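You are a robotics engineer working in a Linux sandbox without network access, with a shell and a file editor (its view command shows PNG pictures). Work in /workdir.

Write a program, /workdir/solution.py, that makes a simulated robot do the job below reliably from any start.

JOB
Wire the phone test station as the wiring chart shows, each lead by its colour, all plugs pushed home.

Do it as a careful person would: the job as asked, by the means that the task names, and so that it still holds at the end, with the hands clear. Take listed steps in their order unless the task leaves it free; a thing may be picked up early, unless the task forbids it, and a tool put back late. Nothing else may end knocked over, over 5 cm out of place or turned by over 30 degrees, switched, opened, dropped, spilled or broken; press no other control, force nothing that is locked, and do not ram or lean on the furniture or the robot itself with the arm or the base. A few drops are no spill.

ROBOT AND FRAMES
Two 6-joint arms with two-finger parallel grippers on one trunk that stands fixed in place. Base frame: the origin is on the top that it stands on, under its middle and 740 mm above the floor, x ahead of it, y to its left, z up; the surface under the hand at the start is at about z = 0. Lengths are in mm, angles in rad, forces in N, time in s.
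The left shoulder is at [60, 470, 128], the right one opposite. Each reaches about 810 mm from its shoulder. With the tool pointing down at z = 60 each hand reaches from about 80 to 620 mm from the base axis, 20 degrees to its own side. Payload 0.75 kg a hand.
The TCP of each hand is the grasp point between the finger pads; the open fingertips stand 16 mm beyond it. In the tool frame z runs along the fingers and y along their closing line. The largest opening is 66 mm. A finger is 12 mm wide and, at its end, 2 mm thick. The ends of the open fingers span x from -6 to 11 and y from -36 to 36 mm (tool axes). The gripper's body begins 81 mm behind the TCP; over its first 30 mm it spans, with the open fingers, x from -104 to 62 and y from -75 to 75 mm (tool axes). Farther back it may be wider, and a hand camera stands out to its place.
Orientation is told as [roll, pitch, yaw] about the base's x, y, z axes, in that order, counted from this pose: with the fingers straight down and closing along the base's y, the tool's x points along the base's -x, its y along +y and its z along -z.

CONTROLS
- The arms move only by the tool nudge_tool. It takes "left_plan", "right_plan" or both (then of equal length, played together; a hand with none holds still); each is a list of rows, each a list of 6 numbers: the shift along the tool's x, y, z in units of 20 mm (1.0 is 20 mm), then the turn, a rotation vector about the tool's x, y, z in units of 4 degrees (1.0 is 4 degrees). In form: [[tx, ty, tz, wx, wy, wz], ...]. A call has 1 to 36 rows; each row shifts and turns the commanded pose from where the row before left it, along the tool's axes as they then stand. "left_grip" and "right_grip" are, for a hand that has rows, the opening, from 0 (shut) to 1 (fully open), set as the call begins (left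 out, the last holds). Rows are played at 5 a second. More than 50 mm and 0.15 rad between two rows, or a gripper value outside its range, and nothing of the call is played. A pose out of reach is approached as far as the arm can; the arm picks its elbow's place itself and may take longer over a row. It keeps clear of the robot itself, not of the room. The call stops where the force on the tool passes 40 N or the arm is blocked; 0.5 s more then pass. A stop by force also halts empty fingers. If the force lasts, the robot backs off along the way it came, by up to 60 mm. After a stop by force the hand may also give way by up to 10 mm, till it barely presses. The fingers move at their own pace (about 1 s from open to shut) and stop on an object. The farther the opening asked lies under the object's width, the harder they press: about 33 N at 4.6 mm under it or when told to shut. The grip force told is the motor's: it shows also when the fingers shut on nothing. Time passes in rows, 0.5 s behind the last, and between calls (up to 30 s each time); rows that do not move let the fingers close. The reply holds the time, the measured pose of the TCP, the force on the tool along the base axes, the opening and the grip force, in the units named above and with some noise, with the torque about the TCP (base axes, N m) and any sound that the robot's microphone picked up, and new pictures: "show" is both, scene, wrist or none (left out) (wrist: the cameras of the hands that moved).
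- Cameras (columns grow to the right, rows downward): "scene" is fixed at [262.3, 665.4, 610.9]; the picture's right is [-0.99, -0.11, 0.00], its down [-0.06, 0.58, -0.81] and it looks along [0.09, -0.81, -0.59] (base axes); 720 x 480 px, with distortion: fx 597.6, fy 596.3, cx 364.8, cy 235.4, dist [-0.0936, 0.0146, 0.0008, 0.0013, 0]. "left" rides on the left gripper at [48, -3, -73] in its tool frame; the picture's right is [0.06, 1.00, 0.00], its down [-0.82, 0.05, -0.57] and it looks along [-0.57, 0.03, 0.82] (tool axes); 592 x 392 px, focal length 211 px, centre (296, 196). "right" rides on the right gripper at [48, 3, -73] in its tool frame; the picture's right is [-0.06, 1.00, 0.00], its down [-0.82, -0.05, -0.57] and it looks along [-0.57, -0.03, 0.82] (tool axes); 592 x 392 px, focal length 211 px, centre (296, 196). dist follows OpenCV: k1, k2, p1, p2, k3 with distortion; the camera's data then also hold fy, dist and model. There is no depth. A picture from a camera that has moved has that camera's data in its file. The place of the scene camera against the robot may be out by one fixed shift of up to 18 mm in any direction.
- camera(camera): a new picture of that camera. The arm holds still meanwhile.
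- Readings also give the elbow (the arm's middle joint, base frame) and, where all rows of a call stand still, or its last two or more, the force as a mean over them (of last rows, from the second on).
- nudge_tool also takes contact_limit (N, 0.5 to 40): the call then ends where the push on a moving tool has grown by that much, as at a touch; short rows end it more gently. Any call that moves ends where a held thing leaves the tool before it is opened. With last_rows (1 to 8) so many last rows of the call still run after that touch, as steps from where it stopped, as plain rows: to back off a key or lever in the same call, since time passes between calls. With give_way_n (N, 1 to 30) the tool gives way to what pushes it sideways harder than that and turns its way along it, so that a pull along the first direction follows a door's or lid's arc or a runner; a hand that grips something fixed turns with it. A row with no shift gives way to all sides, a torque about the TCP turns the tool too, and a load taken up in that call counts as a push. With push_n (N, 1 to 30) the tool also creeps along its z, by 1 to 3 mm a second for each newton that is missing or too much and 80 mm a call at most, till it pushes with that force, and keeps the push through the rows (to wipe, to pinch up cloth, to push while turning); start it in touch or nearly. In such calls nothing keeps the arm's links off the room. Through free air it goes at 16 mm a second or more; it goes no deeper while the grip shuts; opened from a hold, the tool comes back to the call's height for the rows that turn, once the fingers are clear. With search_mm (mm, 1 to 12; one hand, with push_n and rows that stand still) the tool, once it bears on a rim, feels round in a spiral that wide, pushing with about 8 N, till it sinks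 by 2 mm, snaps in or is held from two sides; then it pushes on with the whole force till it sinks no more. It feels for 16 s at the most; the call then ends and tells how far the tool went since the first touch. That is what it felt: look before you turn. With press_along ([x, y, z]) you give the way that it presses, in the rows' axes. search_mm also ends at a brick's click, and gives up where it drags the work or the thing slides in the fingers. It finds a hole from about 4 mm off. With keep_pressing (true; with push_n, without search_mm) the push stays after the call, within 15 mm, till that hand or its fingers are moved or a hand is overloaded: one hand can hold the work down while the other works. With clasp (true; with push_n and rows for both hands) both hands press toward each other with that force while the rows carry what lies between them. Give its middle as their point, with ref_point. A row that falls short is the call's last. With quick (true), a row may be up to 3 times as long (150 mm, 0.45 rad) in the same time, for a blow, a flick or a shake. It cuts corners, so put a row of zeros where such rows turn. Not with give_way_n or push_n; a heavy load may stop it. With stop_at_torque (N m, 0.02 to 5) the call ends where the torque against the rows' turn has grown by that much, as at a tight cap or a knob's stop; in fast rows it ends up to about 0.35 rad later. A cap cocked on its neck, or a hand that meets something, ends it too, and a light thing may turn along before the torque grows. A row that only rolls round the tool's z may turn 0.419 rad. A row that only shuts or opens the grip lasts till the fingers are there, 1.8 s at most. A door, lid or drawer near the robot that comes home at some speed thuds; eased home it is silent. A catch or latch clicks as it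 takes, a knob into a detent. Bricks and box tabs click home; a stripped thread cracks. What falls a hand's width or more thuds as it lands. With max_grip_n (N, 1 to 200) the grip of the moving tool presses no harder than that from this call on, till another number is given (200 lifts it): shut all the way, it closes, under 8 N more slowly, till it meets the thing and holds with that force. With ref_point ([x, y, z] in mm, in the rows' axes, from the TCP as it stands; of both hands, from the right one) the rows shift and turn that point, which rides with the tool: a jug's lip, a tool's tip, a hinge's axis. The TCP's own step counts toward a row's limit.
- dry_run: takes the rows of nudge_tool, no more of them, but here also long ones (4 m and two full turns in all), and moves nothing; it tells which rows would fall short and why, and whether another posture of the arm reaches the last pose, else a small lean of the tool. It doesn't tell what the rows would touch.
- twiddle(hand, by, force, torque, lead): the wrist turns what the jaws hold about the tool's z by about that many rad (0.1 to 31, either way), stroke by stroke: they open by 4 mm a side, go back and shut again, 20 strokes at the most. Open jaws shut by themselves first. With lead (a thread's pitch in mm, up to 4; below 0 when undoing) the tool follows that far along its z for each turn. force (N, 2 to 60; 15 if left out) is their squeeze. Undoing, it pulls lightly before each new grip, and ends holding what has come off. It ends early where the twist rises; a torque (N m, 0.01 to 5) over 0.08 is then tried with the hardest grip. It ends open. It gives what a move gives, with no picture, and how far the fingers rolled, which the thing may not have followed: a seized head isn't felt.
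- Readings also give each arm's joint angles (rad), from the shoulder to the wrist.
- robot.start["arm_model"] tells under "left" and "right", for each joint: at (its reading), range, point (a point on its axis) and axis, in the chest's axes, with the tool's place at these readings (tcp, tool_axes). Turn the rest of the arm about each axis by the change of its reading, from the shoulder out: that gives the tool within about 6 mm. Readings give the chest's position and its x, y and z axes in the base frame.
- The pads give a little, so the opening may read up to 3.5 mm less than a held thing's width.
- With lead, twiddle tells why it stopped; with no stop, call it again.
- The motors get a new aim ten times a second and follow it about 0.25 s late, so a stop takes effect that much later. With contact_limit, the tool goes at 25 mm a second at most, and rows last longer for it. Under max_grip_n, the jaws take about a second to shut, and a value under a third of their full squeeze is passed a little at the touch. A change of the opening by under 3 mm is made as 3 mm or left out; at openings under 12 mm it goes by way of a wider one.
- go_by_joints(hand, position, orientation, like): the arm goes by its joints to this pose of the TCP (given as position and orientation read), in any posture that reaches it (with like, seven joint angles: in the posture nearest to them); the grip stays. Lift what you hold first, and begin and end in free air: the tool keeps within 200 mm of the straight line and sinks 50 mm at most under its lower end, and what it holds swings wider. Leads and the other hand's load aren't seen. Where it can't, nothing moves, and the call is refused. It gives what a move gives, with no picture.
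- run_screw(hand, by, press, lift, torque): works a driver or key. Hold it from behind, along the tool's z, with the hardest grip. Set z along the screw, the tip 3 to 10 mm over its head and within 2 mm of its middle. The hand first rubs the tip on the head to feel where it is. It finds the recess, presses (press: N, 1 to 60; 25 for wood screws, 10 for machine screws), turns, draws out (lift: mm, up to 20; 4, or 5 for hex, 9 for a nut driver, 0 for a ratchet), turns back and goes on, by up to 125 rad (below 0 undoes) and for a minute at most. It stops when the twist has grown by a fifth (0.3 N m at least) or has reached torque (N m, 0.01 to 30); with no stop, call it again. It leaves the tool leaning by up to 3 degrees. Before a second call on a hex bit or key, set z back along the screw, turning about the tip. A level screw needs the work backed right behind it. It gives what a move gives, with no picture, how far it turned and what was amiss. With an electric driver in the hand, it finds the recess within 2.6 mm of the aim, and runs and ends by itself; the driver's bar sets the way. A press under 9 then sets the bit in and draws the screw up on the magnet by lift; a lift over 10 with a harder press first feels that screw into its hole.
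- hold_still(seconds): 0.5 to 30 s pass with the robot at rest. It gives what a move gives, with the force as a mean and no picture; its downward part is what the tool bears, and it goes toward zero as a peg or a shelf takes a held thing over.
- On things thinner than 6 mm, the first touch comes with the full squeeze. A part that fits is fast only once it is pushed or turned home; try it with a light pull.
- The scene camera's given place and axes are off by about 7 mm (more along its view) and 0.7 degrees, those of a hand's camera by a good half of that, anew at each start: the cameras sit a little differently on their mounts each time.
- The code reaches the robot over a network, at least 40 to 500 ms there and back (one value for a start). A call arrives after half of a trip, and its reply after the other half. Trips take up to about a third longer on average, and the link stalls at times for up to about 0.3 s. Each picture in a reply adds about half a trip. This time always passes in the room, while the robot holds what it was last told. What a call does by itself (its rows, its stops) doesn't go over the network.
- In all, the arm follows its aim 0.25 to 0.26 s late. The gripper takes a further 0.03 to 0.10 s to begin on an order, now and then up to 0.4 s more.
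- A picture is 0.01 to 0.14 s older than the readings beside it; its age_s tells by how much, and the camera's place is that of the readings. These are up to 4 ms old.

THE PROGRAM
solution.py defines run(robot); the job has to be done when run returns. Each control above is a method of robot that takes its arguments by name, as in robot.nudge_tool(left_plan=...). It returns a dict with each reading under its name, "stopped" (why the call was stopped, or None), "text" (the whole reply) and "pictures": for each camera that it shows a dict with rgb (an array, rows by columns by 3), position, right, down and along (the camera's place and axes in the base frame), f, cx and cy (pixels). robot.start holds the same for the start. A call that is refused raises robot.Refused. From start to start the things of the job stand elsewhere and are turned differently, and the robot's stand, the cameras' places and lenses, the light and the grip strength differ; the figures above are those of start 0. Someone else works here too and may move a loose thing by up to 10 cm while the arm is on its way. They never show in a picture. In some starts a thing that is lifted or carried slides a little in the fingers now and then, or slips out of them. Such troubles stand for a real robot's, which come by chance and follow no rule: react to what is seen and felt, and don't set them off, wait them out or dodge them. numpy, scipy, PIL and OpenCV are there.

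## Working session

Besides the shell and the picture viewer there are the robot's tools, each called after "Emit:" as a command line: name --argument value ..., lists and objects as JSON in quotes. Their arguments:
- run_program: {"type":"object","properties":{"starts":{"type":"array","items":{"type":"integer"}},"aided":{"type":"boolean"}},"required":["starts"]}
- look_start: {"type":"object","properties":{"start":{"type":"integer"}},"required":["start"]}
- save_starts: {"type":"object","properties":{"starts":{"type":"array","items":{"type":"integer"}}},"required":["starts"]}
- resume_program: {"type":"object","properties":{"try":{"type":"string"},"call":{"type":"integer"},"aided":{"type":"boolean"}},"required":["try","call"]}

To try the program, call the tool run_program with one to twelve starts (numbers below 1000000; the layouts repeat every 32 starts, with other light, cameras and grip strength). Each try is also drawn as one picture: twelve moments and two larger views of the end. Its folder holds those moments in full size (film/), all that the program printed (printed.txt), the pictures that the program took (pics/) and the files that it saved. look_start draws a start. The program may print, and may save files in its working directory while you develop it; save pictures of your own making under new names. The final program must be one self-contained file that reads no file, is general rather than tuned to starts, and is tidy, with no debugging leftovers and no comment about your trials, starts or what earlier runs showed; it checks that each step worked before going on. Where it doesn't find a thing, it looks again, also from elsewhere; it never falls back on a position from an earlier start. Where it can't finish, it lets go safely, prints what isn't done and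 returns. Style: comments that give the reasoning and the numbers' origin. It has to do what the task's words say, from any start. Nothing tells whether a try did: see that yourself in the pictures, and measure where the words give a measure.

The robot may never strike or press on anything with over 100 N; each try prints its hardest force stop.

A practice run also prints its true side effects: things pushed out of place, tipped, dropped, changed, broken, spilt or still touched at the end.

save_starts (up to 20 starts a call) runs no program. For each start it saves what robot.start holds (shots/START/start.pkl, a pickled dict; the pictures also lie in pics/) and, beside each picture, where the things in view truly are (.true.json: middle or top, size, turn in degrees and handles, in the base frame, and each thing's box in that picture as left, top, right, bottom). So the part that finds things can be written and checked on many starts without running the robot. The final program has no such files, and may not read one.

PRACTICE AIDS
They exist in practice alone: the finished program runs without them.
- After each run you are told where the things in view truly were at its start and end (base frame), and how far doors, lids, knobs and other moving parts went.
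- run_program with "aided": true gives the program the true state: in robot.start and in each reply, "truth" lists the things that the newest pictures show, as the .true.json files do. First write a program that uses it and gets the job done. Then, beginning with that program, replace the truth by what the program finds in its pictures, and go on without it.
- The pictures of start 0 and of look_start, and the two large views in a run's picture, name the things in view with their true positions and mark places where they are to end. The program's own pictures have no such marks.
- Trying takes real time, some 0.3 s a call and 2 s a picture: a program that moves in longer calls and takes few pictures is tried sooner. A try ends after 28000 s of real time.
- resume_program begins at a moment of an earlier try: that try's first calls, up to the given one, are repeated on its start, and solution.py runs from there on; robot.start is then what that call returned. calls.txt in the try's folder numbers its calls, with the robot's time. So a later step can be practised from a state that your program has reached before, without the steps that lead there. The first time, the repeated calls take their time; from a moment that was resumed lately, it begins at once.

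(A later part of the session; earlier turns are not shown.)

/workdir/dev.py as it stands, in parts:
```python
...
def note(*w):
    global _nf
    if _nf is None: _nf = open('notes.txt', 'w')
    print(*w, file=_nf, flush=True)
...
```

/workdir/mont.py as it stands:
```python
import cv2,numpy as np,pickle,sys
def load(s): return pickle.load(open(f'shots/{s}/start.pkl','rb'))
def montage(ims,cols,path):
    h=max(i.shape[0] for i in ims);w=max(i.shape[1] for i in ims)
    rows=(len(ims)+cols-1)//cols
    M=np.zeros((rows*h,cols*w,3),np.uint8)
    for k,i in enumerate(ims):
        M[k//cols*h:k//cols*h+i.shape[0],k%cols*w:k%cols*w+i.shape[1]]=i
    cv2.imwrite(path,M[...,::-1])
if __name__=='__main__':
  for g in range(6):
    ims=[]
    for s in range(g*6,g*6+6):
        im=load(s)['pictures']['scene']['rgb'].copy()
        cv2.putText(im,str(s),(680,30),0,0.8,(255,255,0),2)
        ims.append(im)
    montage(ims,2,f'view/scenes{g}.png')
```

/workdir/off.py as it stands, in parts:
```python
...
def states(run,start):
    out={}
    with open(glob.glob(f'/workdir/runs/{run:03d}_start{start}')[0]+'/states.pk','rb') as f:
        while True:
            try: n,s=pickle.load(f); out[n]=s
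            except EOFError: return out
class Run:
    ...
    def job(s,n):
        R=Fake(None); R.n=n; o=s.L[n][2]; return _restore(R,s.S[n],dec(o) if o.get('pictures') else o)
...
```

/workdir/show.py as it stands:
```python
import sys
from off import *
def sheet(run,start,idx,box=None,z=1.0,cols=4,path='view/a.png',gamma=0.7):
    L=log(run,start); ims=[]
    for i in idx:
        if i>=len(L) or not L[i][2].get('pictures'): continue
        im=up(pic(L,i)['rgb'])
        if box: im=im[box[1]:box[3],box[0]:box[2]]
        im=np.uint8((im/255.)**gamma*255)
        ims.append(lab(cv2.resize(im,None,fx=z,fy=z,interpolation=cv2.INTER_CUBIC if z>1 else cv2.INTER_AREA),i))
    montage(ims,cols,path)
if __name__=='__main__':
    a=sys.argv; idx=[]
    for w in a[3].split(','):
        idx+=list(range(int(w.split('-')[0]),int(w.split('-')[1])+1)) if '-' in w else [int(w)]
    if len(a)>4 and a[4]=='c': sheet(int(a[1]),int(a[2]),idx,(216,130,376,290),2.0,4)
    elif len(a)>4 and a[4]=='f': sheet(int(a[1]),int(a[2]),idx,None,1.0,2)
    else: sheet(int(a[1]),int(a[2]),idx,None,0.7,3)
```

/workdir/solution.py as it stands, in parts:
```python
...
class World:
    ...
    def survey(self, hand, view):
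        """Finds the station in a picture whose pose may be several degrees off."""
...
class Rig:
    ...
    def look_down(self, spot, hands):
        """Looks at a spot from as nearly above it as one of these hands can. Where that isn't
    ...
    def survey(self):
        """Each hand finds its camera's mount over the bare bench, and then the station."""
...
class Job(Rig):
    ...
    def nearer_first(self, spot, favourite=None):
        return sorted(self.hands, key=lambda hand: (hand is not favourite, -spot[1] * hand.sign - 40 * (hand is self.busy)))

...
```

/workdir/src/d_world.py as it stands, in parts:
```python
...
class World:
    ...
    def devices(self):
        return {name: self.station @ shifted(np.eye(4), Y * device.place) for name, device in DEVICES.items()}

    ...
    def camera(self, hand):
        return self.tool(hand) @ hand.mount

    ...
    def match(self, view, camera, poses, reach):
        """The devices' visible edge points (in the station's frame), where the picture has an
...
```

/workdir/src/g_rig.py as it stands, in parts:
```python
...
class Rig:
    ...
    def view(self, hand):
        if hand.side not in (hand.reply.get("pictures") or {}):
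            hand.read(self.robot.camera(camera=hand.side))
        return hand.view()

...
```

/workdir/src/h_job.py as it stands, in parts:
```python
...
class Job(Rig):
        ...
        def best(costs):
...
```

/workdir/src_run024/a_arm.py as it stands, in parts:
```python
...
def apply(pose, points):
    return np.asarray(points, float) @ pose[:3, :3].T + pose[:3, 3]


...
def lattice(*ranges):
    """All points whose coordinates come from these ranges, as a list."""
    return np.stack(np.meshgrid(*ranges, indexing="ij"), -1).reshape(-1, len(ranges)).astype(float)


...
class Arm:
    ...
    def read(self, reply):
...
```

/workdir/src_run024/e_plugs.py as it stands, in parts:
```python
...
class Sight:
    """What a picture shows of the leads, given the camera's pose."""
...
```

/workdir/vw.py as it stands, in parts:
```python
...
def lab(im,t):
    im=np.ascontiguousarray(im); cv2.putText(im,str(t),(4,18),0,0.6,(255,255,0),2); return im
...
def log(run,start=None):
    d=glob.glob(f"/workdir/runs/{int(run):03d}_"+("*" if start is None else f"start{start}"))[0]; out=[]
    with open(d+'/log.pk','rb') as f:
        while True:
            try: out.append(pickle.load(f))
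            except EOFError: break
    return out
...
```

```bash
cd /workdir && cat > tr.py <<'EOF'
import sys,re,glob
from vw import log
import numpy as np
# tr.py RUN START [a b]: true moves of the plugs (over 12 mm), as far as pictures showed them
run,start=int(sys.argv[1]),int(sys.argv[2]); L=log(run,start)
a,b=(int(sys.argv[3]),int(sys.argv[4])) if len(sys.argv)>4 else (0,10**6)
last={}; out={}
for n,(name,k,o) in enumerate(L):
    for t in o.get('truth',[]) or []:
        m=re.match(r'(wide|narrow) (\w+) plug',t['name'])
        if not m: continue
        key=('K' if m.group(2)=='black' else m.group(2)[0].upper())+m.group(1)[0]; c=np.array(t['centre'])
        if key not in last or (np.linalg.norm(c-last[key])>12 and (c[2]<25 or abs(c[2]-40)<1)):
            last[key]=c
            if a<=n<=b: out.setdefault(key,[]).append(f"{n}:({c[0]:.0f},{c[1]:.0f},{c[2]:.0f};{t.get('turned',t.get('turn',0)):.0f})")
for k in 'Kw Kn Yw Yn Bw Bn Rw Rn'.split(): print(k,*out.get(k,[]))
EOF
python3 - <<'EOF'
from vw import log
L=log(24,17)
print([t for t in L[0][2]['truth'] if 'plug' in t['name']][:2]); print(set(t['name'] for t in L[0][2]['truth']))
EOF
for s in 17 21 12 10 15; do echo == $s; python3 tr.py 24 $s; done
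```

```text
[{'name': 'wide yellow plug', 'centre': [336.0, 96.0, 5.0], 'size': [17.0, 9.0, 43.0], 'yaw': -125.0, 'tilt': 90, 'foot_top_z': [0.0, 9.0]}, {'name': 'narrow yellow plug', 'centre': [329.0, 44.0, 4.0], 'size': [12.0, 8.0, 40.0], 'yaw': -119.0, 'tilt': 90, 'foot_top_z': [0.0, 8.0]}]
{'yellow test lead', 'wide black plug', 'narrow black plug', 'blue test lead', 'narrow yellow plug', 'black test lead', 'wide blue plug', 'wide yellow plug', 'narrow blue plug', 'wiring chart', 'narrow red plug', 'wide red plug', 'red test lead'}
== 17
Kw 0:(368,218,5;0) 131:(360,206,5;0) 174:(364,-34,21;0) 175:(362,-32,7;0) 194:(350,-19,17;0) 195:(399,6,9;0) 196:(421,10,9;0) 198:(436,11,7;0) 221:(427,83,9;0)
Kn 0:(351,159,4;0) 131:(333,-32,20;0) 132:(333,-31,5;0) 133:(344,-36,4;0) 146:(378,-96,40;0) 150:(419,-100,40;0)
Yw 0:(336,96,5;0) 130:(358,57,5;0) 172:(370,46,7;0) 173:(361,18,12;0) 174:(351,17,5;0) 199:(417,147,40;0) 205:(429,148,40;0)
Yn 0:(329,44,4;0) 130:(327,24,4;0) 156:(335,14,5;0) 173:(345,0,11;0) 195:(383,25,4;0) 196:(404,31,4;0) 198:(421,34,4;0) 224:(419,234,40;0)
Bw 0:(324,-43,5;0) 24:(332,-42,14;0) 25:(325,-52,12;0) 26:(334,-70,6;0) 75:(417,-314,40;0) 80:(431,-315,40;0)
Bn 0:(358,-105,4;0) 27:(404,-240,40;0) 28:(419,-238,40;0)
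Rw 0:(292,-93,5;0) 96:(378,-189,40;0) 97:(403,-191,40;0) 98:(417,-191,40;0) 264:(430,-191,40;0)
Rn 0:(279,-161,4;0) 95:(298,-164,4;0) 96:(321,-153,4;0) 97:(338,-148,4;0) 98:(353,-144,4;0) 104:(365,-142,4;0) 269:(419,0,40;0)
== 21
Kw 0:(374,237,5;0) 103:(348,193,9;0) 104:(333,159,5;0) 123:(234,-115,20;0) 124:(231,-116,6;0) 142:(266,-56,6;0) 146:(278,-55,6;0) 225:(239,-1,20;0) 226:(242,-3,6;0) 227:(255,-14,5;0) 249:(430,142,40;0)
Kn 0:(333,181,4;0) 104:(260,-99,18;0) 105:(255,-101,4;0) 142:(285,-54,5;0) 146:(297,-56,5;0) 225:(288,-45,6;0) 242:(434,165,18;0)
Yw 0:(396,130,5;0) 45:(323,33,5;0) 145:(418,198,40;0) 185:(430,199,40;0)
Yn 0:(375,63,4;0) 19:(386,56,5;0) 45:(336,-124,10;0) 46:(347,-141,4;0) 142:(284,-158,8;0) 171:(421,284,40;0) 175:(409,285,40;0)
Bw 0:(295,90,5;0) 19:(282,95,9;0) 20:(291,87,5;0) 48:(403,-263,40;0) 166:(430,-265,40;0)
Bn 0:(288,20,4;0) 22:(405,-187,40;0) 23:(419,-188,40;0)
Rw 0:(282,-50,5;0) 70:(381,-142,40;0) 71:(402,-140,40;0) 72:(417,-139,40;0) 79:(430,-141,40;0)
Rn 0:(311,-113,4;0) 73:(324,-122,4;0) 78:(330,-134,4;0) 142:(358,-171,4;0) 166:(364,-182,4;0) 297:(348,-16,19;0) 298:(347,-15,5;0) 300:(356,-26,5;0) 313:(316,45,24;0) 314:(316,42,7;0) 316:(341,9,5;0) 330:(381,51,40;0) 334:(424,51,40;0)
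== 12
Kw 0:(368,205,5;0) 100:(352,196,9;0) 101:(340,201,6;0) 115:(360,183,5;0) 129:(354,168,5;0) 158:(277,-99,20;0) 159:(277,-100,8;0) 177:(307,-104,9;0) 178:(318,-114,21;0) 179:(328,-101,8;0) 182:(339,-107,7;0) 194:(348,-81,8;0) 196:(360,-84,6;0) 225:(369,-74,8;0) 226:(412,103,12;0) 234:(414,116,8;0)
Kn 0:(398,142,4;0) 101:(245,-102,21;0) 102:(242,-100,6;0) 104:(265,-116,12;0) 116:(325,-113,24;0) 117:(332,-109,14;0) 118:(339,-108,4;0) 131:(404,-150,40;0) 132:(418,-149,40;0)
Yw 0:(385,6,5;0) 100:(379,-18,5;0) 157:(366,-38,5;0) 179:(335,44,21;0) 180:(333,44,5;0) 197:(418,98,40;0) 234:(430,99,40;0)
Yn 0:(342,-50,4;0) 100:(329,-62,5;0) 157:(351,-85,4;0) 178:(363,-82,4;0) 179:(375,-73,4;0) 194:(393,-56,4;0) 195:(405,-58,4;0) 197:(422,-61,4;0) 227:(383,189,40;0) 228:(405,183,40;0) 229:(422,185,40;0)
Bw 0:(335,-103,5;0) 23:(323,-143,10;0) 24:(314,-177,6;0) 44:(380,-364,40;0) 45:(402,-364,40;0) 46:(418,-366,40;0) 54:(431,-365,40;0)
Bn 0:(300,-164,4;0) 24:(319,-421,18;0) 25:(317,-421,4;0) 44:(326,-430,4;0) 46:(342,-449,4;0) 278:(349,-460,4;0) 320:(385,-290,40;0) 321:(405,-289,40;0) 323:(420,-288,40;0)
Rw 0:(281,-231,5;0) 72:(404,-240,40;0) 73:(418,-240,40;0) 80:(431,-241,40;0)
Rn 0:(240,-289,4;0) 281:(251,-295,4;0) 283:(349,-49,40;0)
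== 10
Kw 0:(327,179,5;0) 84:(323,163,9;0) 85:(301,151,5;0) 99:(261,63,5;0) 100:(253,41,5;0) 106:(264,38,10;0) 126:(186,-69,23;0) 127:(185,-83,12;0) 174:(188,-71,9;0) 205:(182,236,16;0) 206:(196,232,11;0) 207:(210,229,11;0) 208:(222,228,12;0) 213:(176,232,15;0) 214:(191,228,13;0) 215:(207,224,13;0) 216:(219,222,14;0) 248:(183,66,17;0) 249:(183,172,9;0) 261:(170,36,22;0) 263:(178,66,9;0) 273:(250,26,24;0) 275:(238,16,11;0) 290:(201,79,22;0) 291:(200,90,9;0)
Kn 0:(292,119,4;0) 85:(271,-98,21;0) 86:(269,-98,6;0) 103:(373,-101,40;0)
Yw 0:(309,38,5;0) 18:(287,17,5;0) 34:(280,4,5;0) 58:(273,-17,5;0) 151:(367,148,40;0) 157:(380,148,40;0)
Yn 0:(316,-32,4;0) 18:(335,-19,4;0) 57:(325,-34,9;0) 58:(315,-59,9;0) 59:(325,-47,5;0) 148:(294,-181,8;0) 175:(305,-174,7;0) 189:(305,-153,15;0) 201:(318,-151,5;0) 206:(339,234,40;0) 207:(358,235,40;0) 247:(379,234,40;0)
Bw 0:(257,-19,5;0) 18:(256,-55,9;0) 19:(264,-75,5;0) 39:(369,-315,40;0)
Bn 0:(246,-89,4;0) 19:(265,-358,19;0) 20:(265,-360,6;0) 34:(272,-345,6;0) 59:(283,-358,4;0) 148:(270,-318,5;0) 188:(259,-294,5;0) 318:(239,-309,9;0) 319:(189,-246,6;0) 321:(185,-233,5;0) 323:(180,-221,5;0) 349:(234,-113,17;0) 350:(243,-200,10;0) 387:(336,-239,40;0) 390:(371,-239,40;0)
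Rw 0:(304,-193,5;0) 60:(353,-192,40;0) 61:(367,-191,40;0) 66:(380,-191,40;0)
Rn 0:(266,-253,4;0) 65:(272,-264,4;0) 148:(279,-277,4;0) 323:(369,1,40;0)
== 15
Kw 0:(235,325,5;0) 103:(209,260,5;0) 104:(203,236,5;0) 131:(214,-3,20;0) 132:(214,-1,6;0) 134:(225,8,5;0) 198:(253,141,40;0) 199:(267,142,40;0) 205:(280,142,40;0)
Kn 0:(256,259,4;0) 105:(254,-50,40;0) 107:(273,-50,40;0)
Yw 0:(192,107,5;0) 149:(252,198,40;0) 150:(267,197,40;0) 156:(279,198,40;0)
Yn 0:(168,41,4;0) 172:(234,283,40;0) 176:(273,284,40;0)
Bw 0:(203,-35,5;0) 23:(184,-30,9;0) 24:(185,-52,5;0) 41:(235,-267,40;0) 224:(280,-264,40;0)
Bn 0:(232,-100,4;0) 24:(214,-314,19;0) 25:(214,-315,5;0) 39:(231,-311,7;0) 224:(53,-34,6;0)
Rw 0:(131,-118,5;0) 23:(167,-169,8;0) 24:(153,-189,5;0) 38:(140,-181,8;0) 39:(127,-206,22;0) 40:(109,-222,5;0) 66:(231,-141,40;0) 67:(254,-142,40;0) 70:(273,-142,40;0)
Rn 0:(114,-190,4;0) 39:(128,-191,4;0) 68:(129,-220,4;0) 225:(231,52,40;0)
```

```bash
cd /workdir && for d in $(ls -dtr runs/02[1-4]_*); do echo $d $(stat -c %y $d/solution.py | cut -c12-19) $(stat -c %y $d/notes.txt | cut -c12-19) $(stat -c %y $d/film.png | cut -c12-19) $(tail -1 $d/calls.txt | cut -c1-40) $(ls $d/pics | wc -l); done; cat lay2.txt | head -40
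```

```text
runs/021_start9 02:31:27 02:41:44 00:00:00 265 600.8 s nudge_tool 182
runs/021_start2 02:31:19 02:42:07 00:00:00 306 592.0 s nudge_tool 224
runs/021_start4 02:31:31 02:42:13 00:00:00 290 586.4 s nudge_tool 198
runs/021_start3 02:31:19 02:43:57 00:00:00 361 697.0 s nudge_tool 236
runs/021_start0 02:31:19 02:45:03 00:00:00 339 745.4 s nudge_tool 214
runs/021_start11 02:31:15 02:54:03 00:00:00 562 1277.9 s nudge_tool 424
runs/022_start7 03:06:07 03:16:29 00:00:00 314 636.5 s nudge_tool 250
runs/022_start14 03:05:59 03:17:20 00:00:00 320 666.1 s nudge_tool 206
runs/022_start5 03:05:58 03:17:48 00:00:00 314 755.1 s nudge_tool 222
runs/022_start6 03:06:08 03:18:11 00:00:00 358 686.2 s nudge_tool 244
runs/022_start12 03:05:59 03:20:39 00:00:00 401 906.9 s nudge_tool 282
runs/022_start8 03:06:09 03:23:22 00:00:00 431 976.5 s nudge_tool 308
runs/022_start10 03:06:09 03:25:57 00:00:00 469 1078.2 s nudge_tool 454
runs/022_start13 03:05:59 03:39:36 00:00:00 873 1672.7 s nudge_tool 638
runs/023_start7 03:57:42 04:02:12 00:00:00 126 263.7 s nudge_tool 98
runs/023_start13 03:57:34 04:02:16 00:00:00 119 247.5 s nudge_tool 102
runs/023_start12 03:57:34 04:02:40 00:00:00 132 304.2 s nudge_tool 98
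runs/023_start30 03:57:34 04:02:55 00:00:00 143 290.4 s nudge_tool 102
runs/023_start25 03:57:34 04:03:06 00:00:00 152 311.9 s nudge_tool 100
runs/023_start10 03:57:43 04:04:30 00:00:00 165 368.0 s nudge_tool 120
runs/024_start18 04:06:38 04:17:28 00:00:00 290 615.0 s nudge_tool 222
runs/024_start13 04:06:15 04:18:07 00:00:00 285 564.8 s nudge_tool 216
runs/024_start15 04:06:37 04:19:31 00:00:00 313 777.2 s nudge_tool 304
runs/024_start20 04:06:26 04:19:59 00:00:00 333 768.8 s nudge_tool 264
runs/024_start17 04:06:37 04:21:57 00:00:00 417 922.1 s nudge_tool 412
runs/024_start1 04:06:27 04:22:44 00:00:00 280 672.2 s nudge_tool 206
runs/024_start16 04:06:16 04:23:41 00:00:00 305 620.9 s nudge_tool 212
runs/024_start19 04:06:37 04:25:06 00:00:00 470 963.1 s nudge_tool 370
runs/024_start21 04:06:16 04:25:58 00:00:00 492 1200.7 s nudge_tool 494
runs/024_start12 04:06:26 04:28:10 00:00:00 529 1245.2 s nudge_tool 456
runs/024_start10 04:06:27 04:29:47 00:00:00 504 1136.8 s nudge_tool 446
runs/024_start22 04:06:15 04:59:26 00:00:00 1108 2293.3 s nudge_tool 838
0 440 0
1 340 50
2 340 50
3 340 50
4 340 0
5 440 0
6 390 100
7 340 0
8 390 100
9 340 100
10 390 0
11 340 100
12 440 -50
13 340 0
14 340 0
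15 340 50
16 340 0
17 440 0
18 440 0
19 390 50
20 440 0
21 440 50
22 340 50
23 340 0
24 440 50
25 340 0
26 390 0
27 340 50
28 390 0
29 340 0
30 390 -50
31 390 50
```

```bash
cd /workdir && python3 show.py 24 17 4,111,118,130,131,136,162,172,173,178,183,193,194,195,212
```

```text
(no output)
```

View /workdir/view/a.png

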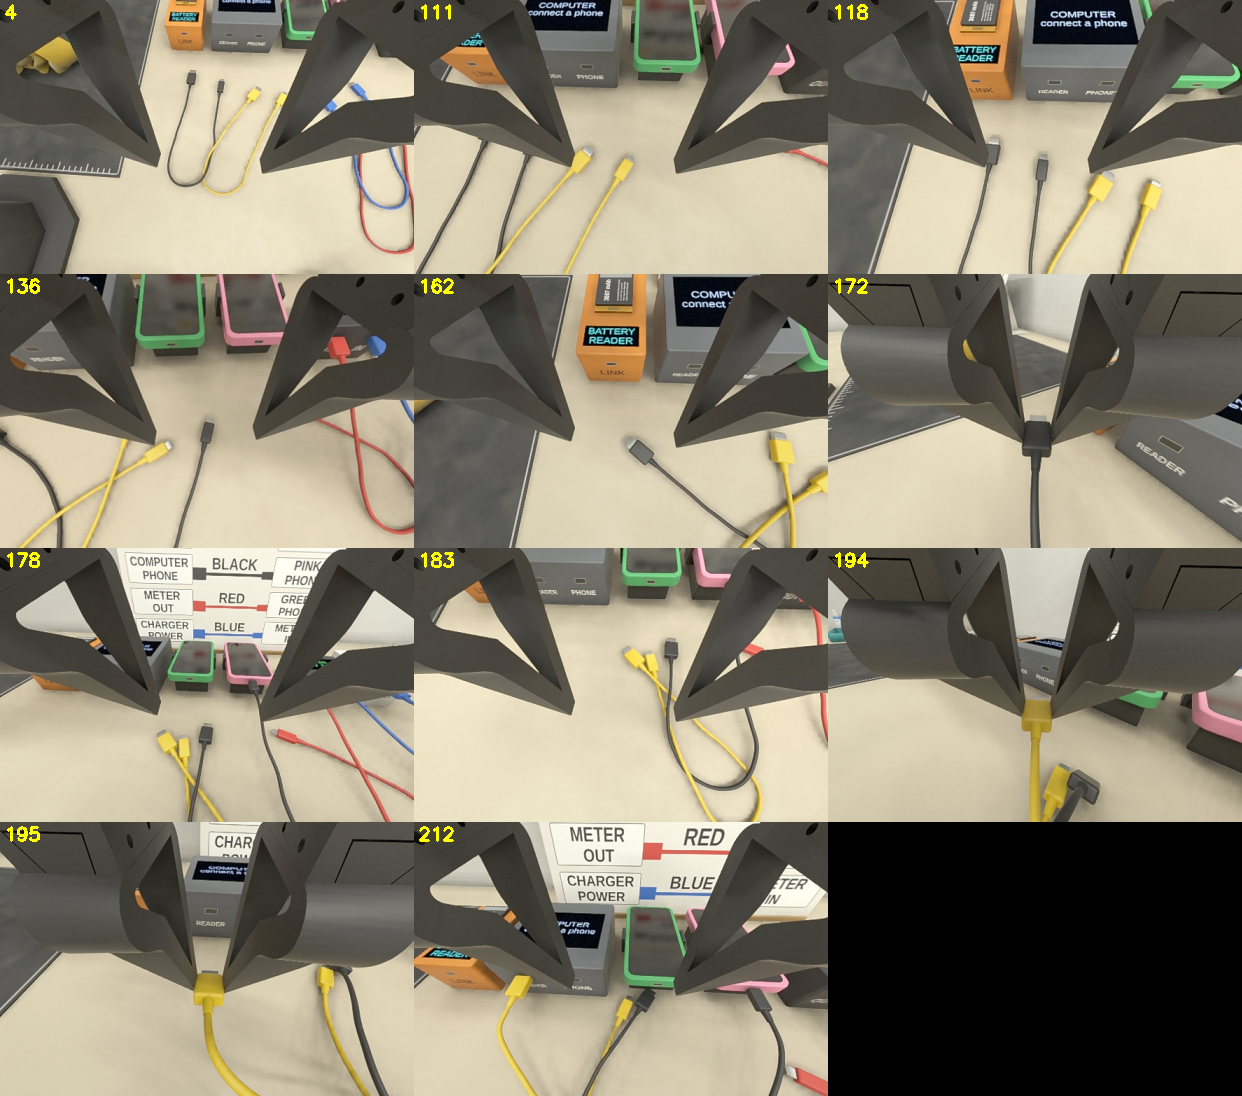

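```bash
cd /workdir && cat ov2.py; ls shots | tr '\n' ' '; cat src/d_world.py | head -160; cat vw.py
```

```text
import pickle,sys,cv2,numpy as np
from vw import montage,lab
ims=[]
for s in map(int,sys.argv[1:]):
    st=pickle.load(open(f'shots/{s}/start.pkl','rb')); im=st['pictures']['scene']['rgb']; f=im.astype(float)
    b=(f[...,2]>f[...,0]*1.5)&(f[...,2]>f[...,1]*1.2)&(f[...,2]>60); b[:, :150]=0
    n,l,stt,c=cv2.connectedComponentsWithStats(cv2.dilate(np.uint8(b),np.ones((5,5)))); k=1+stt[1:,4].argmax(); x,y=np.int32(c[k])
    im=np.pad(im,((100,100),(100,100),(0,0)))[y+100-70:y+100+70,x+100-95:x+100+115]
    ims.append(lab(cv2.resize(np.uint8((im/255.)**.8*255),None,fx=3,fy=3,interpolation=cv2.INTER_CUBIC),s))
montage(ims,3,'view/a.png')
0 1 10 11 12 13 14 15 16 17 18 19 2 20 21 22 23 24 25 26 27 28 29 3 30 31 32 33 34 35 4 5 6 64 65 66 67 7 8 9 

# ---------------------------------------------------------------- the map

class World:
    """Where the station stands and how far each hand truly is from its readings.

    One Kalman filter holds both. Its state: the station's x, y and heading, then for each arm
    six joint offsets and a rest of shift and turn that changes as the arm moves.
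    """

    OFFSETS = np.radians([0.7, 0.7, 0.7, 3.0, 3.0, 3.0])
    REST = np.r_[3.0, 3.0, 3.0, np.radians([0.7, 0.7, 0.7])]

    def __init__(self, hands):
        self.first = {hand.side: 3 + 12 * k for k, hand in enumerate(hands)}
        self.state = np.r_[400.0, np.zeros(26)]
        self.spread = np.diag(np.r_[150.0, 150.0, 0.2, np.tile(np.r_[self.OFFSETS, self.REST], 2)] ** 2)
        self.last = {hand.side: hand.pose for hand in hands}

    @property
    def station(self):
        return frame(about_z(self.state[2]), (*self.state[:2], 0))

    def devices(self):
        return {name: self.station @ shifted(np.eye(4), Y * device.place) for name, device in DEVICES.items()}

    def tool(self, hand, q=None):
        """The tool's true pose, now or at other joint readings."""
        errors = self.state[self.first[hand.side]:][:12]
        return moved(hand.forward((hand.q if q is None else q) + errors[:6])[0], errors[6:])

    def camera(self, hand):
        return self.tool(hand) @ hand.mount

    def reading(self, hand, pose, q):
        """The joint readings near q at which the tool truly has this pose, or None."""
        errors = self.state[self.first[hand.side]:][:12]
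        q = hand.inverse(moved(pose, -errors[6:]), q + errors[:6])
        return None if q is None else q - errors[:6]

    def catch_up(self, hand):
        """The farther the arm has gone, the less is known about the rest of its error."""
        step = gap(self.last[hand.side], hand.pose)
        self.last[hand.side] = hand.pose
        doubt = 1 - np.exp(-(np.linalg.norm(step[:3]) + 200 * np.linalg.norm(step[3:]) + 3) / 400)
        rest = self.first[hand.side] + 6 + np.arange(6)
        keep = np.ones(len(self.state))
        keep[rest] = np.sqrt(1 - doubt)
        self.state = self.state * keep
        self.spread = self.spread * np.outer(keep, keep)
        self.spread[rest, rest] += doubt * self.REST ** 2

    def match(self, view, camera, poses, reach):
        """The devices' visible edge points (in the station's frame), where the picture has an
        edge near each, its normal, and whether there was one."""
        parts = []
        for name, pose in poses.items():
            rows, points, pixels, normals = view.outline(DEVICES[name].edges, invert(camera) @ pose)
            clear = view.sees(pixels)
            for other in poses:
                if other != name:
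                    into = invert(poses[other])
                    clear &= ~hidden(apply(into @ pose, points), apply(into, camera[:3, 3]),
                                     DEVICES[other].low - 1, DEVICES[other].high + 1)
            parts.append(np.c_[points + Y * DEVICES[name].place, pixels, normals, DEVICES[name].edges[rows, 10:13]][clear])
        points, pixels, normals, colours = np.split(np.vstack(parts), [3, 5, 7], axis=1)
        targets, found = view.find_edges(pixels, normals, colours, reach)
        return points, targets, normals, found

    def rough_places(self, view, camera):
        """Slides each device's outline over the bench and takes the best-fitting row of them."""
        into = invert(camera)
        xs, ys = np.arange(240, 580, 4.0), np.arange(-560, 560, 4.0)
        soft = cv2.GaussianBlur(view.rgb, (0, 0), 1.2)
        scores = {}
        for name, device in DEVICES.items():
            score = np.zeros((len(xs), len(ys)), np.float32)
            # The outline changes with the view, so it is drawn anew for each tile of places.
            for i in range(0, len(xs), 17):
                for j in range(0, len(ys), 14):
                    grid = np.stack(np.meshgrid(xs[i:i + 17], ys[j:j + 14], [0.0], indexing="ij"), -1)[:, :, 0]
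                    if abs(grid[..., 1].mean() - device.place) > 260:
                        continue
                    rows, points, _, normals = view.outline(device.edges[::2], into @ frame(np.eye(3), grid.mean((0, 1))))
                    pixels = view.project(apply(into, grid[:, :, None] + points))
                    step = view.sample(pixels - 2 * normals, soft) - view.sample(pixels + 2 * normals, soft)
                    step = np.sum(step * device.edges[::2][rows, 10:13], -1)
                    score[i:i + 17, j:j + 14] = np.sum(np.clip(step / 0.2, -1, 1) * view.sees(pixels), -1) / max(len(rows), 1)
            scores[name] = score
        names = list(DEVICES)
        window = np.ones((13, 13), np.uint8)      # a device is within 24 mm of where its neighbour says
        gaps = [int(round((DEVICES[a].place - DEVICES[b].place) / 4)) for a, b in zip(names, names[1:])]
        totals = [scores[names[0]]]
        for name, cells in zip(names[1:], gaps):
            totals.append(scores[name] + np.roll(cv2.dilate(totals[-1], window), -cells, 1))
        allowed, places = np.ones_like(totals[0]), {}
        for name, total, cells in zip(names[::-1], totals[::-1], gaps[::-1] + [0]):
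            i, j = np.unravel_index(np.where(allowed > 0, total, -9).argmax(), total.shape)
            if scores[name][i, j] > 0.2:
                places[name] = frame(np.eye(3), (xs[i], ys[j], 0))
            allowed = np.zeros_like(total)
            allowed[i, j] = 1
            allowed = np.roll(cv2.dilate(allowed, window), cells, 1)
        return places

    def equations(self, hand, view, spots, targets, normals):
        """The misfit of points of the station and its slope against the state."""
        tool = self.tool(hand)
        camera, spots = tool @ hand.mount, apply(self.station, spots)
        off, slope = view.misfit(apply(invert(camera), spots), targets, normals)
        slope = slope @ camera[:3, :3].T
        full, h = np.zeros((len(off), len(self.state))), self.first[hand.side]
        full[:, :2], full[:, 2] = slope[:, :2], np.cross(spots - self.station[:3, 3], slope)[:, 2]
        full[:, h + 6:h + 12] = -np.c_[slope, np.cross(spots - tool[:3, 3], slope)]
        full[:, h:h + 6] = full[:, h + 6:h + 12] @ hand.forward(hand.q + self.state[h:h + 6])[1]
        return off, full

    def observe(self, hand, view, reaches=(6, 4, 3, 2, 2), rough=None, least=0.5):
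        """Updates the map from a picture, if at least that share of the edges then fits.
        `rough` is a first match that doesn't rest on the map."""
        self.catch_up(hand)
        before, known = self.state, np.linalg.inv(self.spread)
        for reach in reaches:
            points, targets, normals, found = rough or self.match(view, self.camera(hand), self.devices(), reach)
            for scale in ((1e3, 1e3, 30, 12, reach) if rough else (reach, reach / 2)):
                off, slope = self.equations(hand, view, points, targets, normals)
                # Neighbouring points share their errors, so each counts as good to a pixel only.
                weights = found * robust(off, scale)
                information = known + slope.T * weights @ slope
                self.state = self.state + np.linalg.solve(information, known @ (before - self.state) - slope.T * weights @ off)
            rough = None
        fitting = np.sum(found & (np.abs(off) < 1.0))
        self.fit = int(fitting), len(off)  # DEV
        if fitting < max(15, least * len(off)):
            self.state = before
            return False
        self.spread = np.linalg.inv(information)
        return True

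    def pin(self, hand, view, spot, pixel):
        """Makes the map put a spot of the station right at this pixel."""
        off, slope = self.equations(hand, view, np.array([spot, spot]), pixel, np.eye(2))
        gain = self.spread @ slope.T @ np.linalg.inv(slope @ self.spread @ slope.T + 0.002 * np.eye(2))
        self.state, self.spread = self.state - gain @ off, self.spread - gain @ slope @ self.spread

    def survey(self, hand, view):
        """Finds the station in a picture whose pose may be several degrees off."""
        for pitch, yaw in ((0, 0), (0, 1), (0, -1), (1, 0), (-1, 0), (1, 1), (-1, -1), (1, -1), (-1, 1)):
            camera = moved(self.camera(hand), np.r_[0, 0, 0, 0, 0.07 * pitch, 0.12 * yaw])
            places = self.rough_places(view, camera)
            if len(places) >= 3 and self.observe(hand, view, (6, 8, 6, 5, 4, 3, 2, 2),
                                                 self.match(view, camera, places, 6), 0.7):
                return True
        return False
import cv2,numpy as np,pickle,sys
from mont import montage,load
def pics(run):
    L=pickle.load(open(f'runs/{run}/log.pkl','rb'))
    return L
def crop(im,cx,cy,w,h,z):
    im=cv2.getRectSubPix(im,(w,h),(cx,cy))
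    return cv2.resize(im,None,fx=z,fy=z,interpolation=cv2.INTER_CUBIC)
def lab(im,t):
    im=np.ascontiguousarray(im); cv2.putText(im,str(t),(4,18),0,0.6,(255,255,0),2); return im
def camR(p): return np.stack([p['right'],p['down'],p['along']],1)
def proj(p,X):
    Y=(np.asarray(X,float)-p['position'])@camR(p)
    return np.stack([p['cx']+p['f']*Y[...,0]/Y[...,2],p['cy']+p['f']*Y[...,1]/Y[...,2]],-1)
def back(p,u,v,z):
    d=camR(p)@np.array([(u-p['cx'])/p['f'],(v-p['cy'])/p['f'],1])
    return p['position']+d*(z-p['position'][2])/d[2]
import glob,os
def log(run,start=None):
    d=glob.glob(f"/workdir/runs/{int(run):03d}_"+("*" if start is None else f"start{start}"))[0]; out=[]
    with open(d+'/log.pk','rb') as f:
        while True:
            try: out.append(pickle.load(f))
            except EOFError: break
    return out
def pic(L,i,c=None):
    P=L[i][2]['pictures']; p=dict(P[c] if c else P.get('left',P.get('right',P.get('scene'))))
    p['rgb']=cv2.imdecode(p['rgb'],1); return p
def up(im,z=1): return cv2.resize(np.ascontiguousarray(im[::-1,::-1]),None,fx=z,fy=z,interpolation=cv2.INTER_CUBIC)
```

```bash
cd /workdir && cat > mo.py <<'EOF'
import sys
from off import *
# mo.py START..: top-down mosaic from the survey pictures of the newest run of each start
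def newest(s):
    return max(int(d.split('/')[1][:3]) for d in glob.glob(f'runs/*_start{s}') if glob.glob(d+'/states.pk') and int(d.split('/')[1][:3])<=24)
def mosaic(R,ns,k=1.0):
    J=R.job(max(ns)+1); W=J.world
    xs=W.state[0]-np.arange(20,400,1/k); ys=W.state[1]-np.arange(-330,330,1/k)
    grid=lattice(xs,ys,[2]).reshape(len(xs),len(ys),3); best=np.zeros(grid.shape[:2]); out=np.zeros(grid.shape)
    for n in ns:
        Jn=R.job(n); side=list(R.L[n][2]['pictures'])[0]
        H=[h for h in Jn.hands if h.side==side][0]; H.mount=[h for h in J.hands if h.side==side][0].mount
        S=Sight(H.view(),W.camera(H),W.devices())
        p=apply(S.into,grid); w=S.read(S.view.free,grid)>.99; w=w*(p[...,2]>20)/np.maximum(p[...,2],20)
        c=S.read(S.view.rgb,grid); m=w>best; out[m]=c[m]; best[m]=w[m]
    return np.uint8(np.clip(out,0,1.3)**.8*200)
if __name__=='__main__':
    ims=[]
    for s in map(int,sys.argv[1:]):
        R=Run(newest(s),s); ns=[n for n in range(1,6) if R.L[n][2].get('pictures')][:4]
        ims.append(lab(mosaic(R,ns,0.8),s))
    montage(ims,3,'view/a.png')
EOF
python3 mo.py 0 1 2 3 4 5 6 7 8 9 10 11
```

```text
(no output)
```

View /workdir/view/a.png

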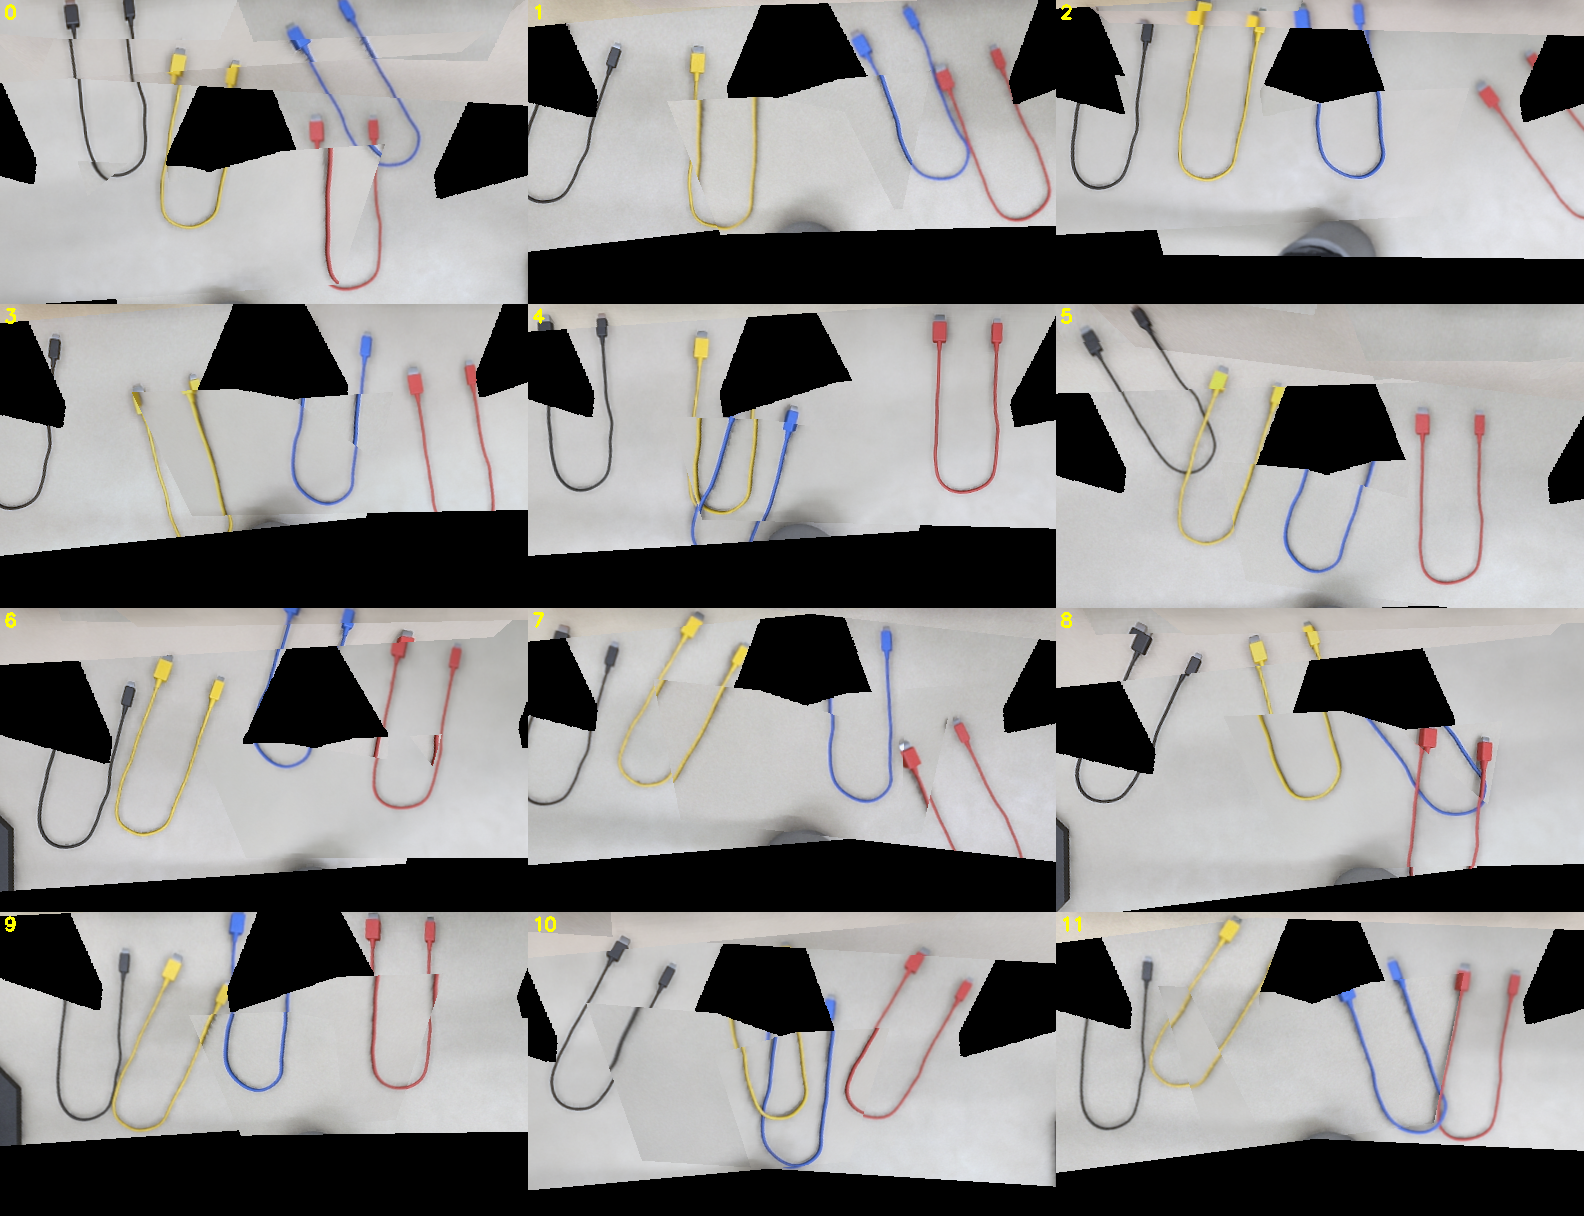

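```bash
cd /workdir && python3 mo.py 12 13 15 16 17 18 19 20 21 22 25 30
```

```text
(no output)
```

View /workdir/view/a.png

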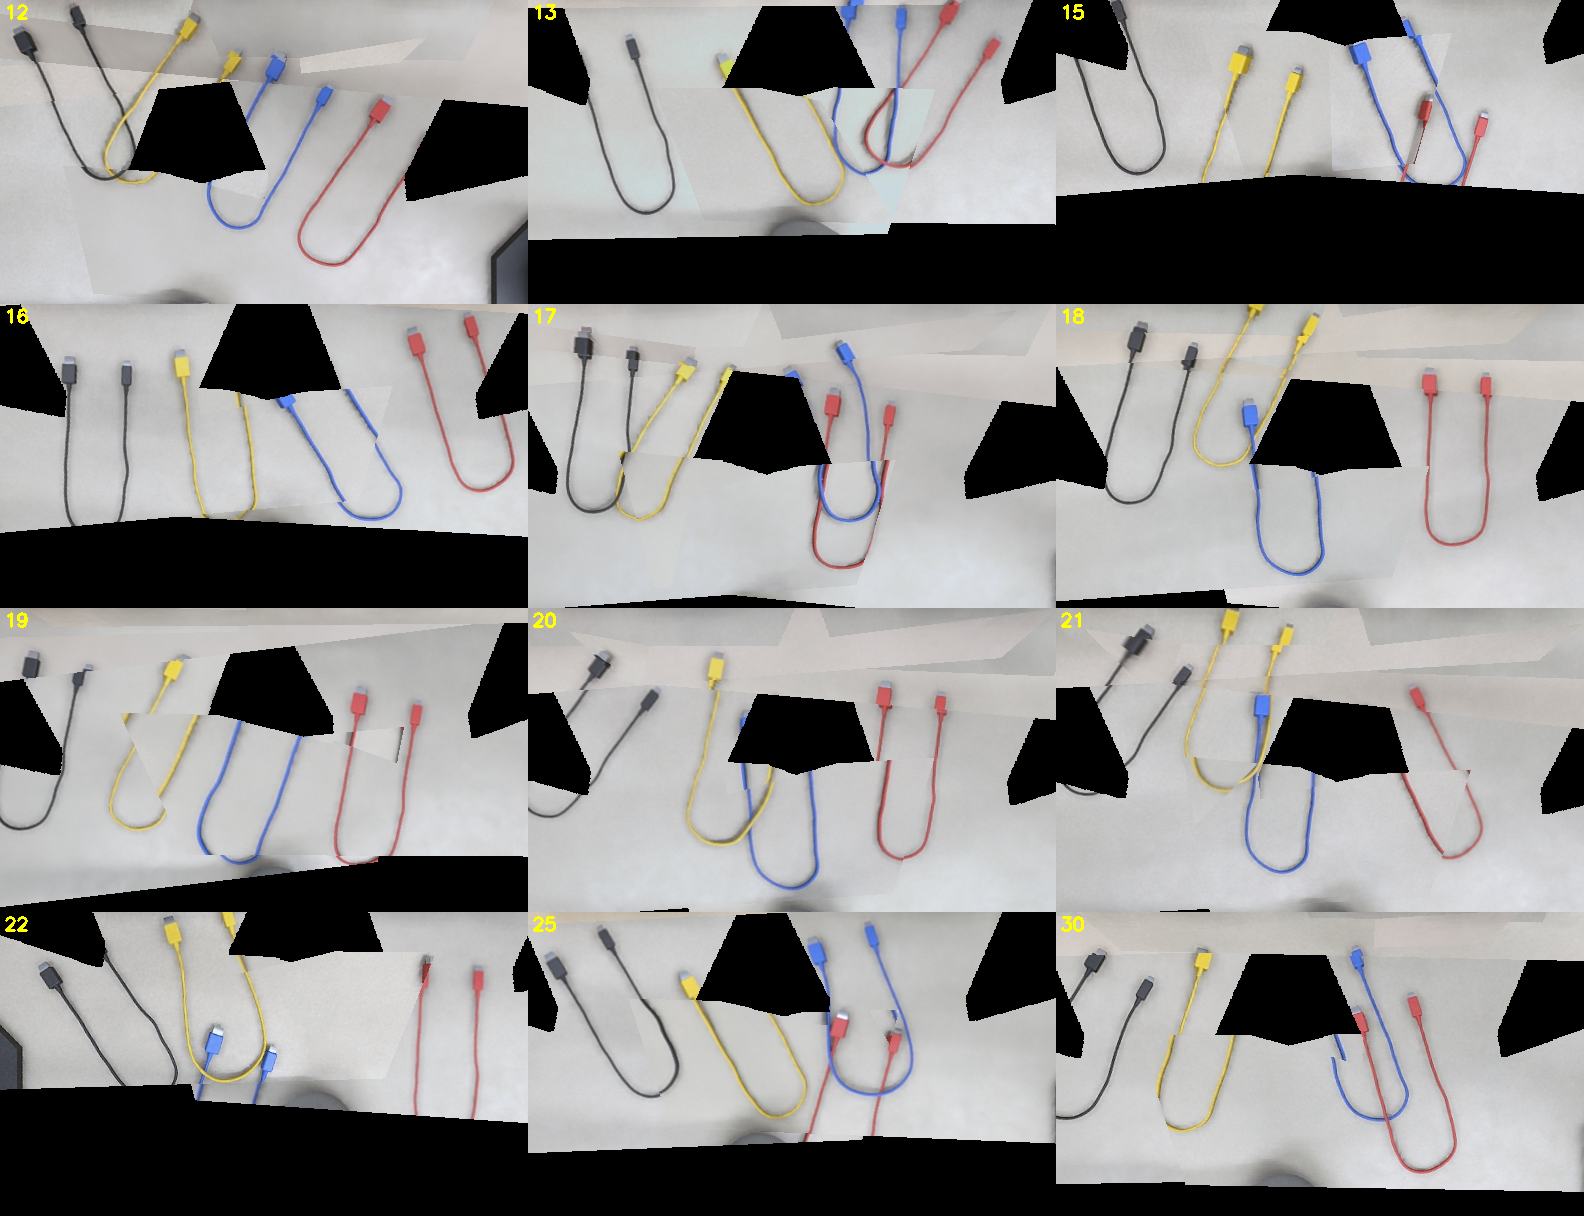

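```bash
cd /workdir && cat dev.py && cat src/z_main.py && cat > x2.py <<'EOF'


def _run(self):
    self.survey()
    for k, y in enumerate((135, 0, -135)):
        for x in (70, 170, 270)[::(-1) ** k]:
            spot = self.world.state[:3] * [1, 1, 0] + [-x, y, 0]
            sight = self.look_down(spot, self.nearer_first(spot))
            note("sweep", self.robot.n, spot.round(), sight and sight.camera[:3, 3].round())
    self.hands[0].read(self.robot.hold_still(seconds=0.5))
Job.run = _run
EOF
cat src/*.py dev.py x2.py > solution.py
```

```text
# ---- development only
import pickle as _pk, time as _tm, traceback as _tb
np.set_printoptions(suppress=True, precision=1, linewidth=220)
_nf = None
def note(*w):
    global _nf
    if _nf is None: _nf = open('notes.txt', 'w')
    print(*w, file=_nf, flush=True)
class _Rec:
    def __init__(s, r):
        s._r = r; s.start = r.start; s.Refused = r.Refused; s._f = open('log.pk', 'wb'); s.n = 0
        s._put('start', {}, r.start)
    def _put(s, n, k, o):
        o = dict(o)
        o['pictures'] = {c: {**p, 'rgb': cv2.imencode('.png', p['rgb'])[1]} for c, p in (o.get('pictures') or {}).items()}
        _pk.dump((n, k, o), s._f); s._f.flush()
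    def __getattr__(s, n):
        def f(**k):
            o = getattr(s._r, n)(**k); s.n += 1; s._put(n, k, o); return o
        return f
_run = run
def run(robot):
    _run(_Rec(robot))
_Job_init = Job.__init__
def _init(self, robot):
    _Job_init(self, robot); robot.__dict__['job'] = self
Job.__init__ = _init
def _state(job):
    simple = lambda o: {k: copy.deepcopy(v) for k, v in o.__dict__.items() if k not in ('robot', 'reply')}
    plug = lambda p: p and (p.colour, p.kind.name, p.pose)
    return dict(world=simple(job.world), hands=[simple(h) for h in job.hands], busy=job.busy and job.busy.side, held=plug(job.held),
                seen=[plug(p) for p in job.seen.values()], home={s.name: c for s, c in job.home.items()},
                places={n: s.place for n, s in SOCKETS.items()})
def _restore(robot, d, reply):
    job = Job.__new__(Job); job.robot = robot; job.hands = []
    for h in d['hands']:
        H = Hand.__new__(Hand); H.__dict__.update(h); H.robot = robot; H.reply = reply; H.__dict__.setdefault("halted", None); job.hands.append(H)
    job.world = World(job.hands); job.world.__dict__.update(d['world'])
    plug = lambda p: p and Plug(p[0], WIDE if p[1] == 'wide' else NARROW, p[2])
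    job.busy = {h.side: h for h in job.hands}.get(d['busy']); job.held = plug(d['held']); job.mirages = []; job.chance = np.random.default_rng(0)
    job.seen = {(p.colour, p.kind): p for p in map(plug, d['seen'])}; job.home = {SOCKETS[n]: c for n, c in d['home'].items()}
    for n, p in d['places'].items(): SOCKETS[n].place = p
    return job
def _getattr(s, n):
    def f(**k):
        # the state as it stands after the last reply was worked in; only the aim is already that of this call
        if 'job' in s.__dict__:
            st = _state(s.job)
            for h, H in zip(st['hands'], s.job.hands):
                h['next_aim'] = h['aim']
                h['aim'] = getattr(H, '_aim0', h['aim']) if H.side + '_plan' in k else h['aim']
            with open('states.pk', 'ab') as g: _pk.dump((s.n, st), g)
        o = getattr(s._r, n)(**k); s.n += 1; s._put(n, k, o); return o
    return f
_Rec.__getattr__ = _getattr
_rows = Arm.rows
def _rows2(self, poses):
    self._aim0 = self.aim
    return _rows(self, poses)
Arm.rows = _rows2


def run(robot):
    Job(robot).run()
```

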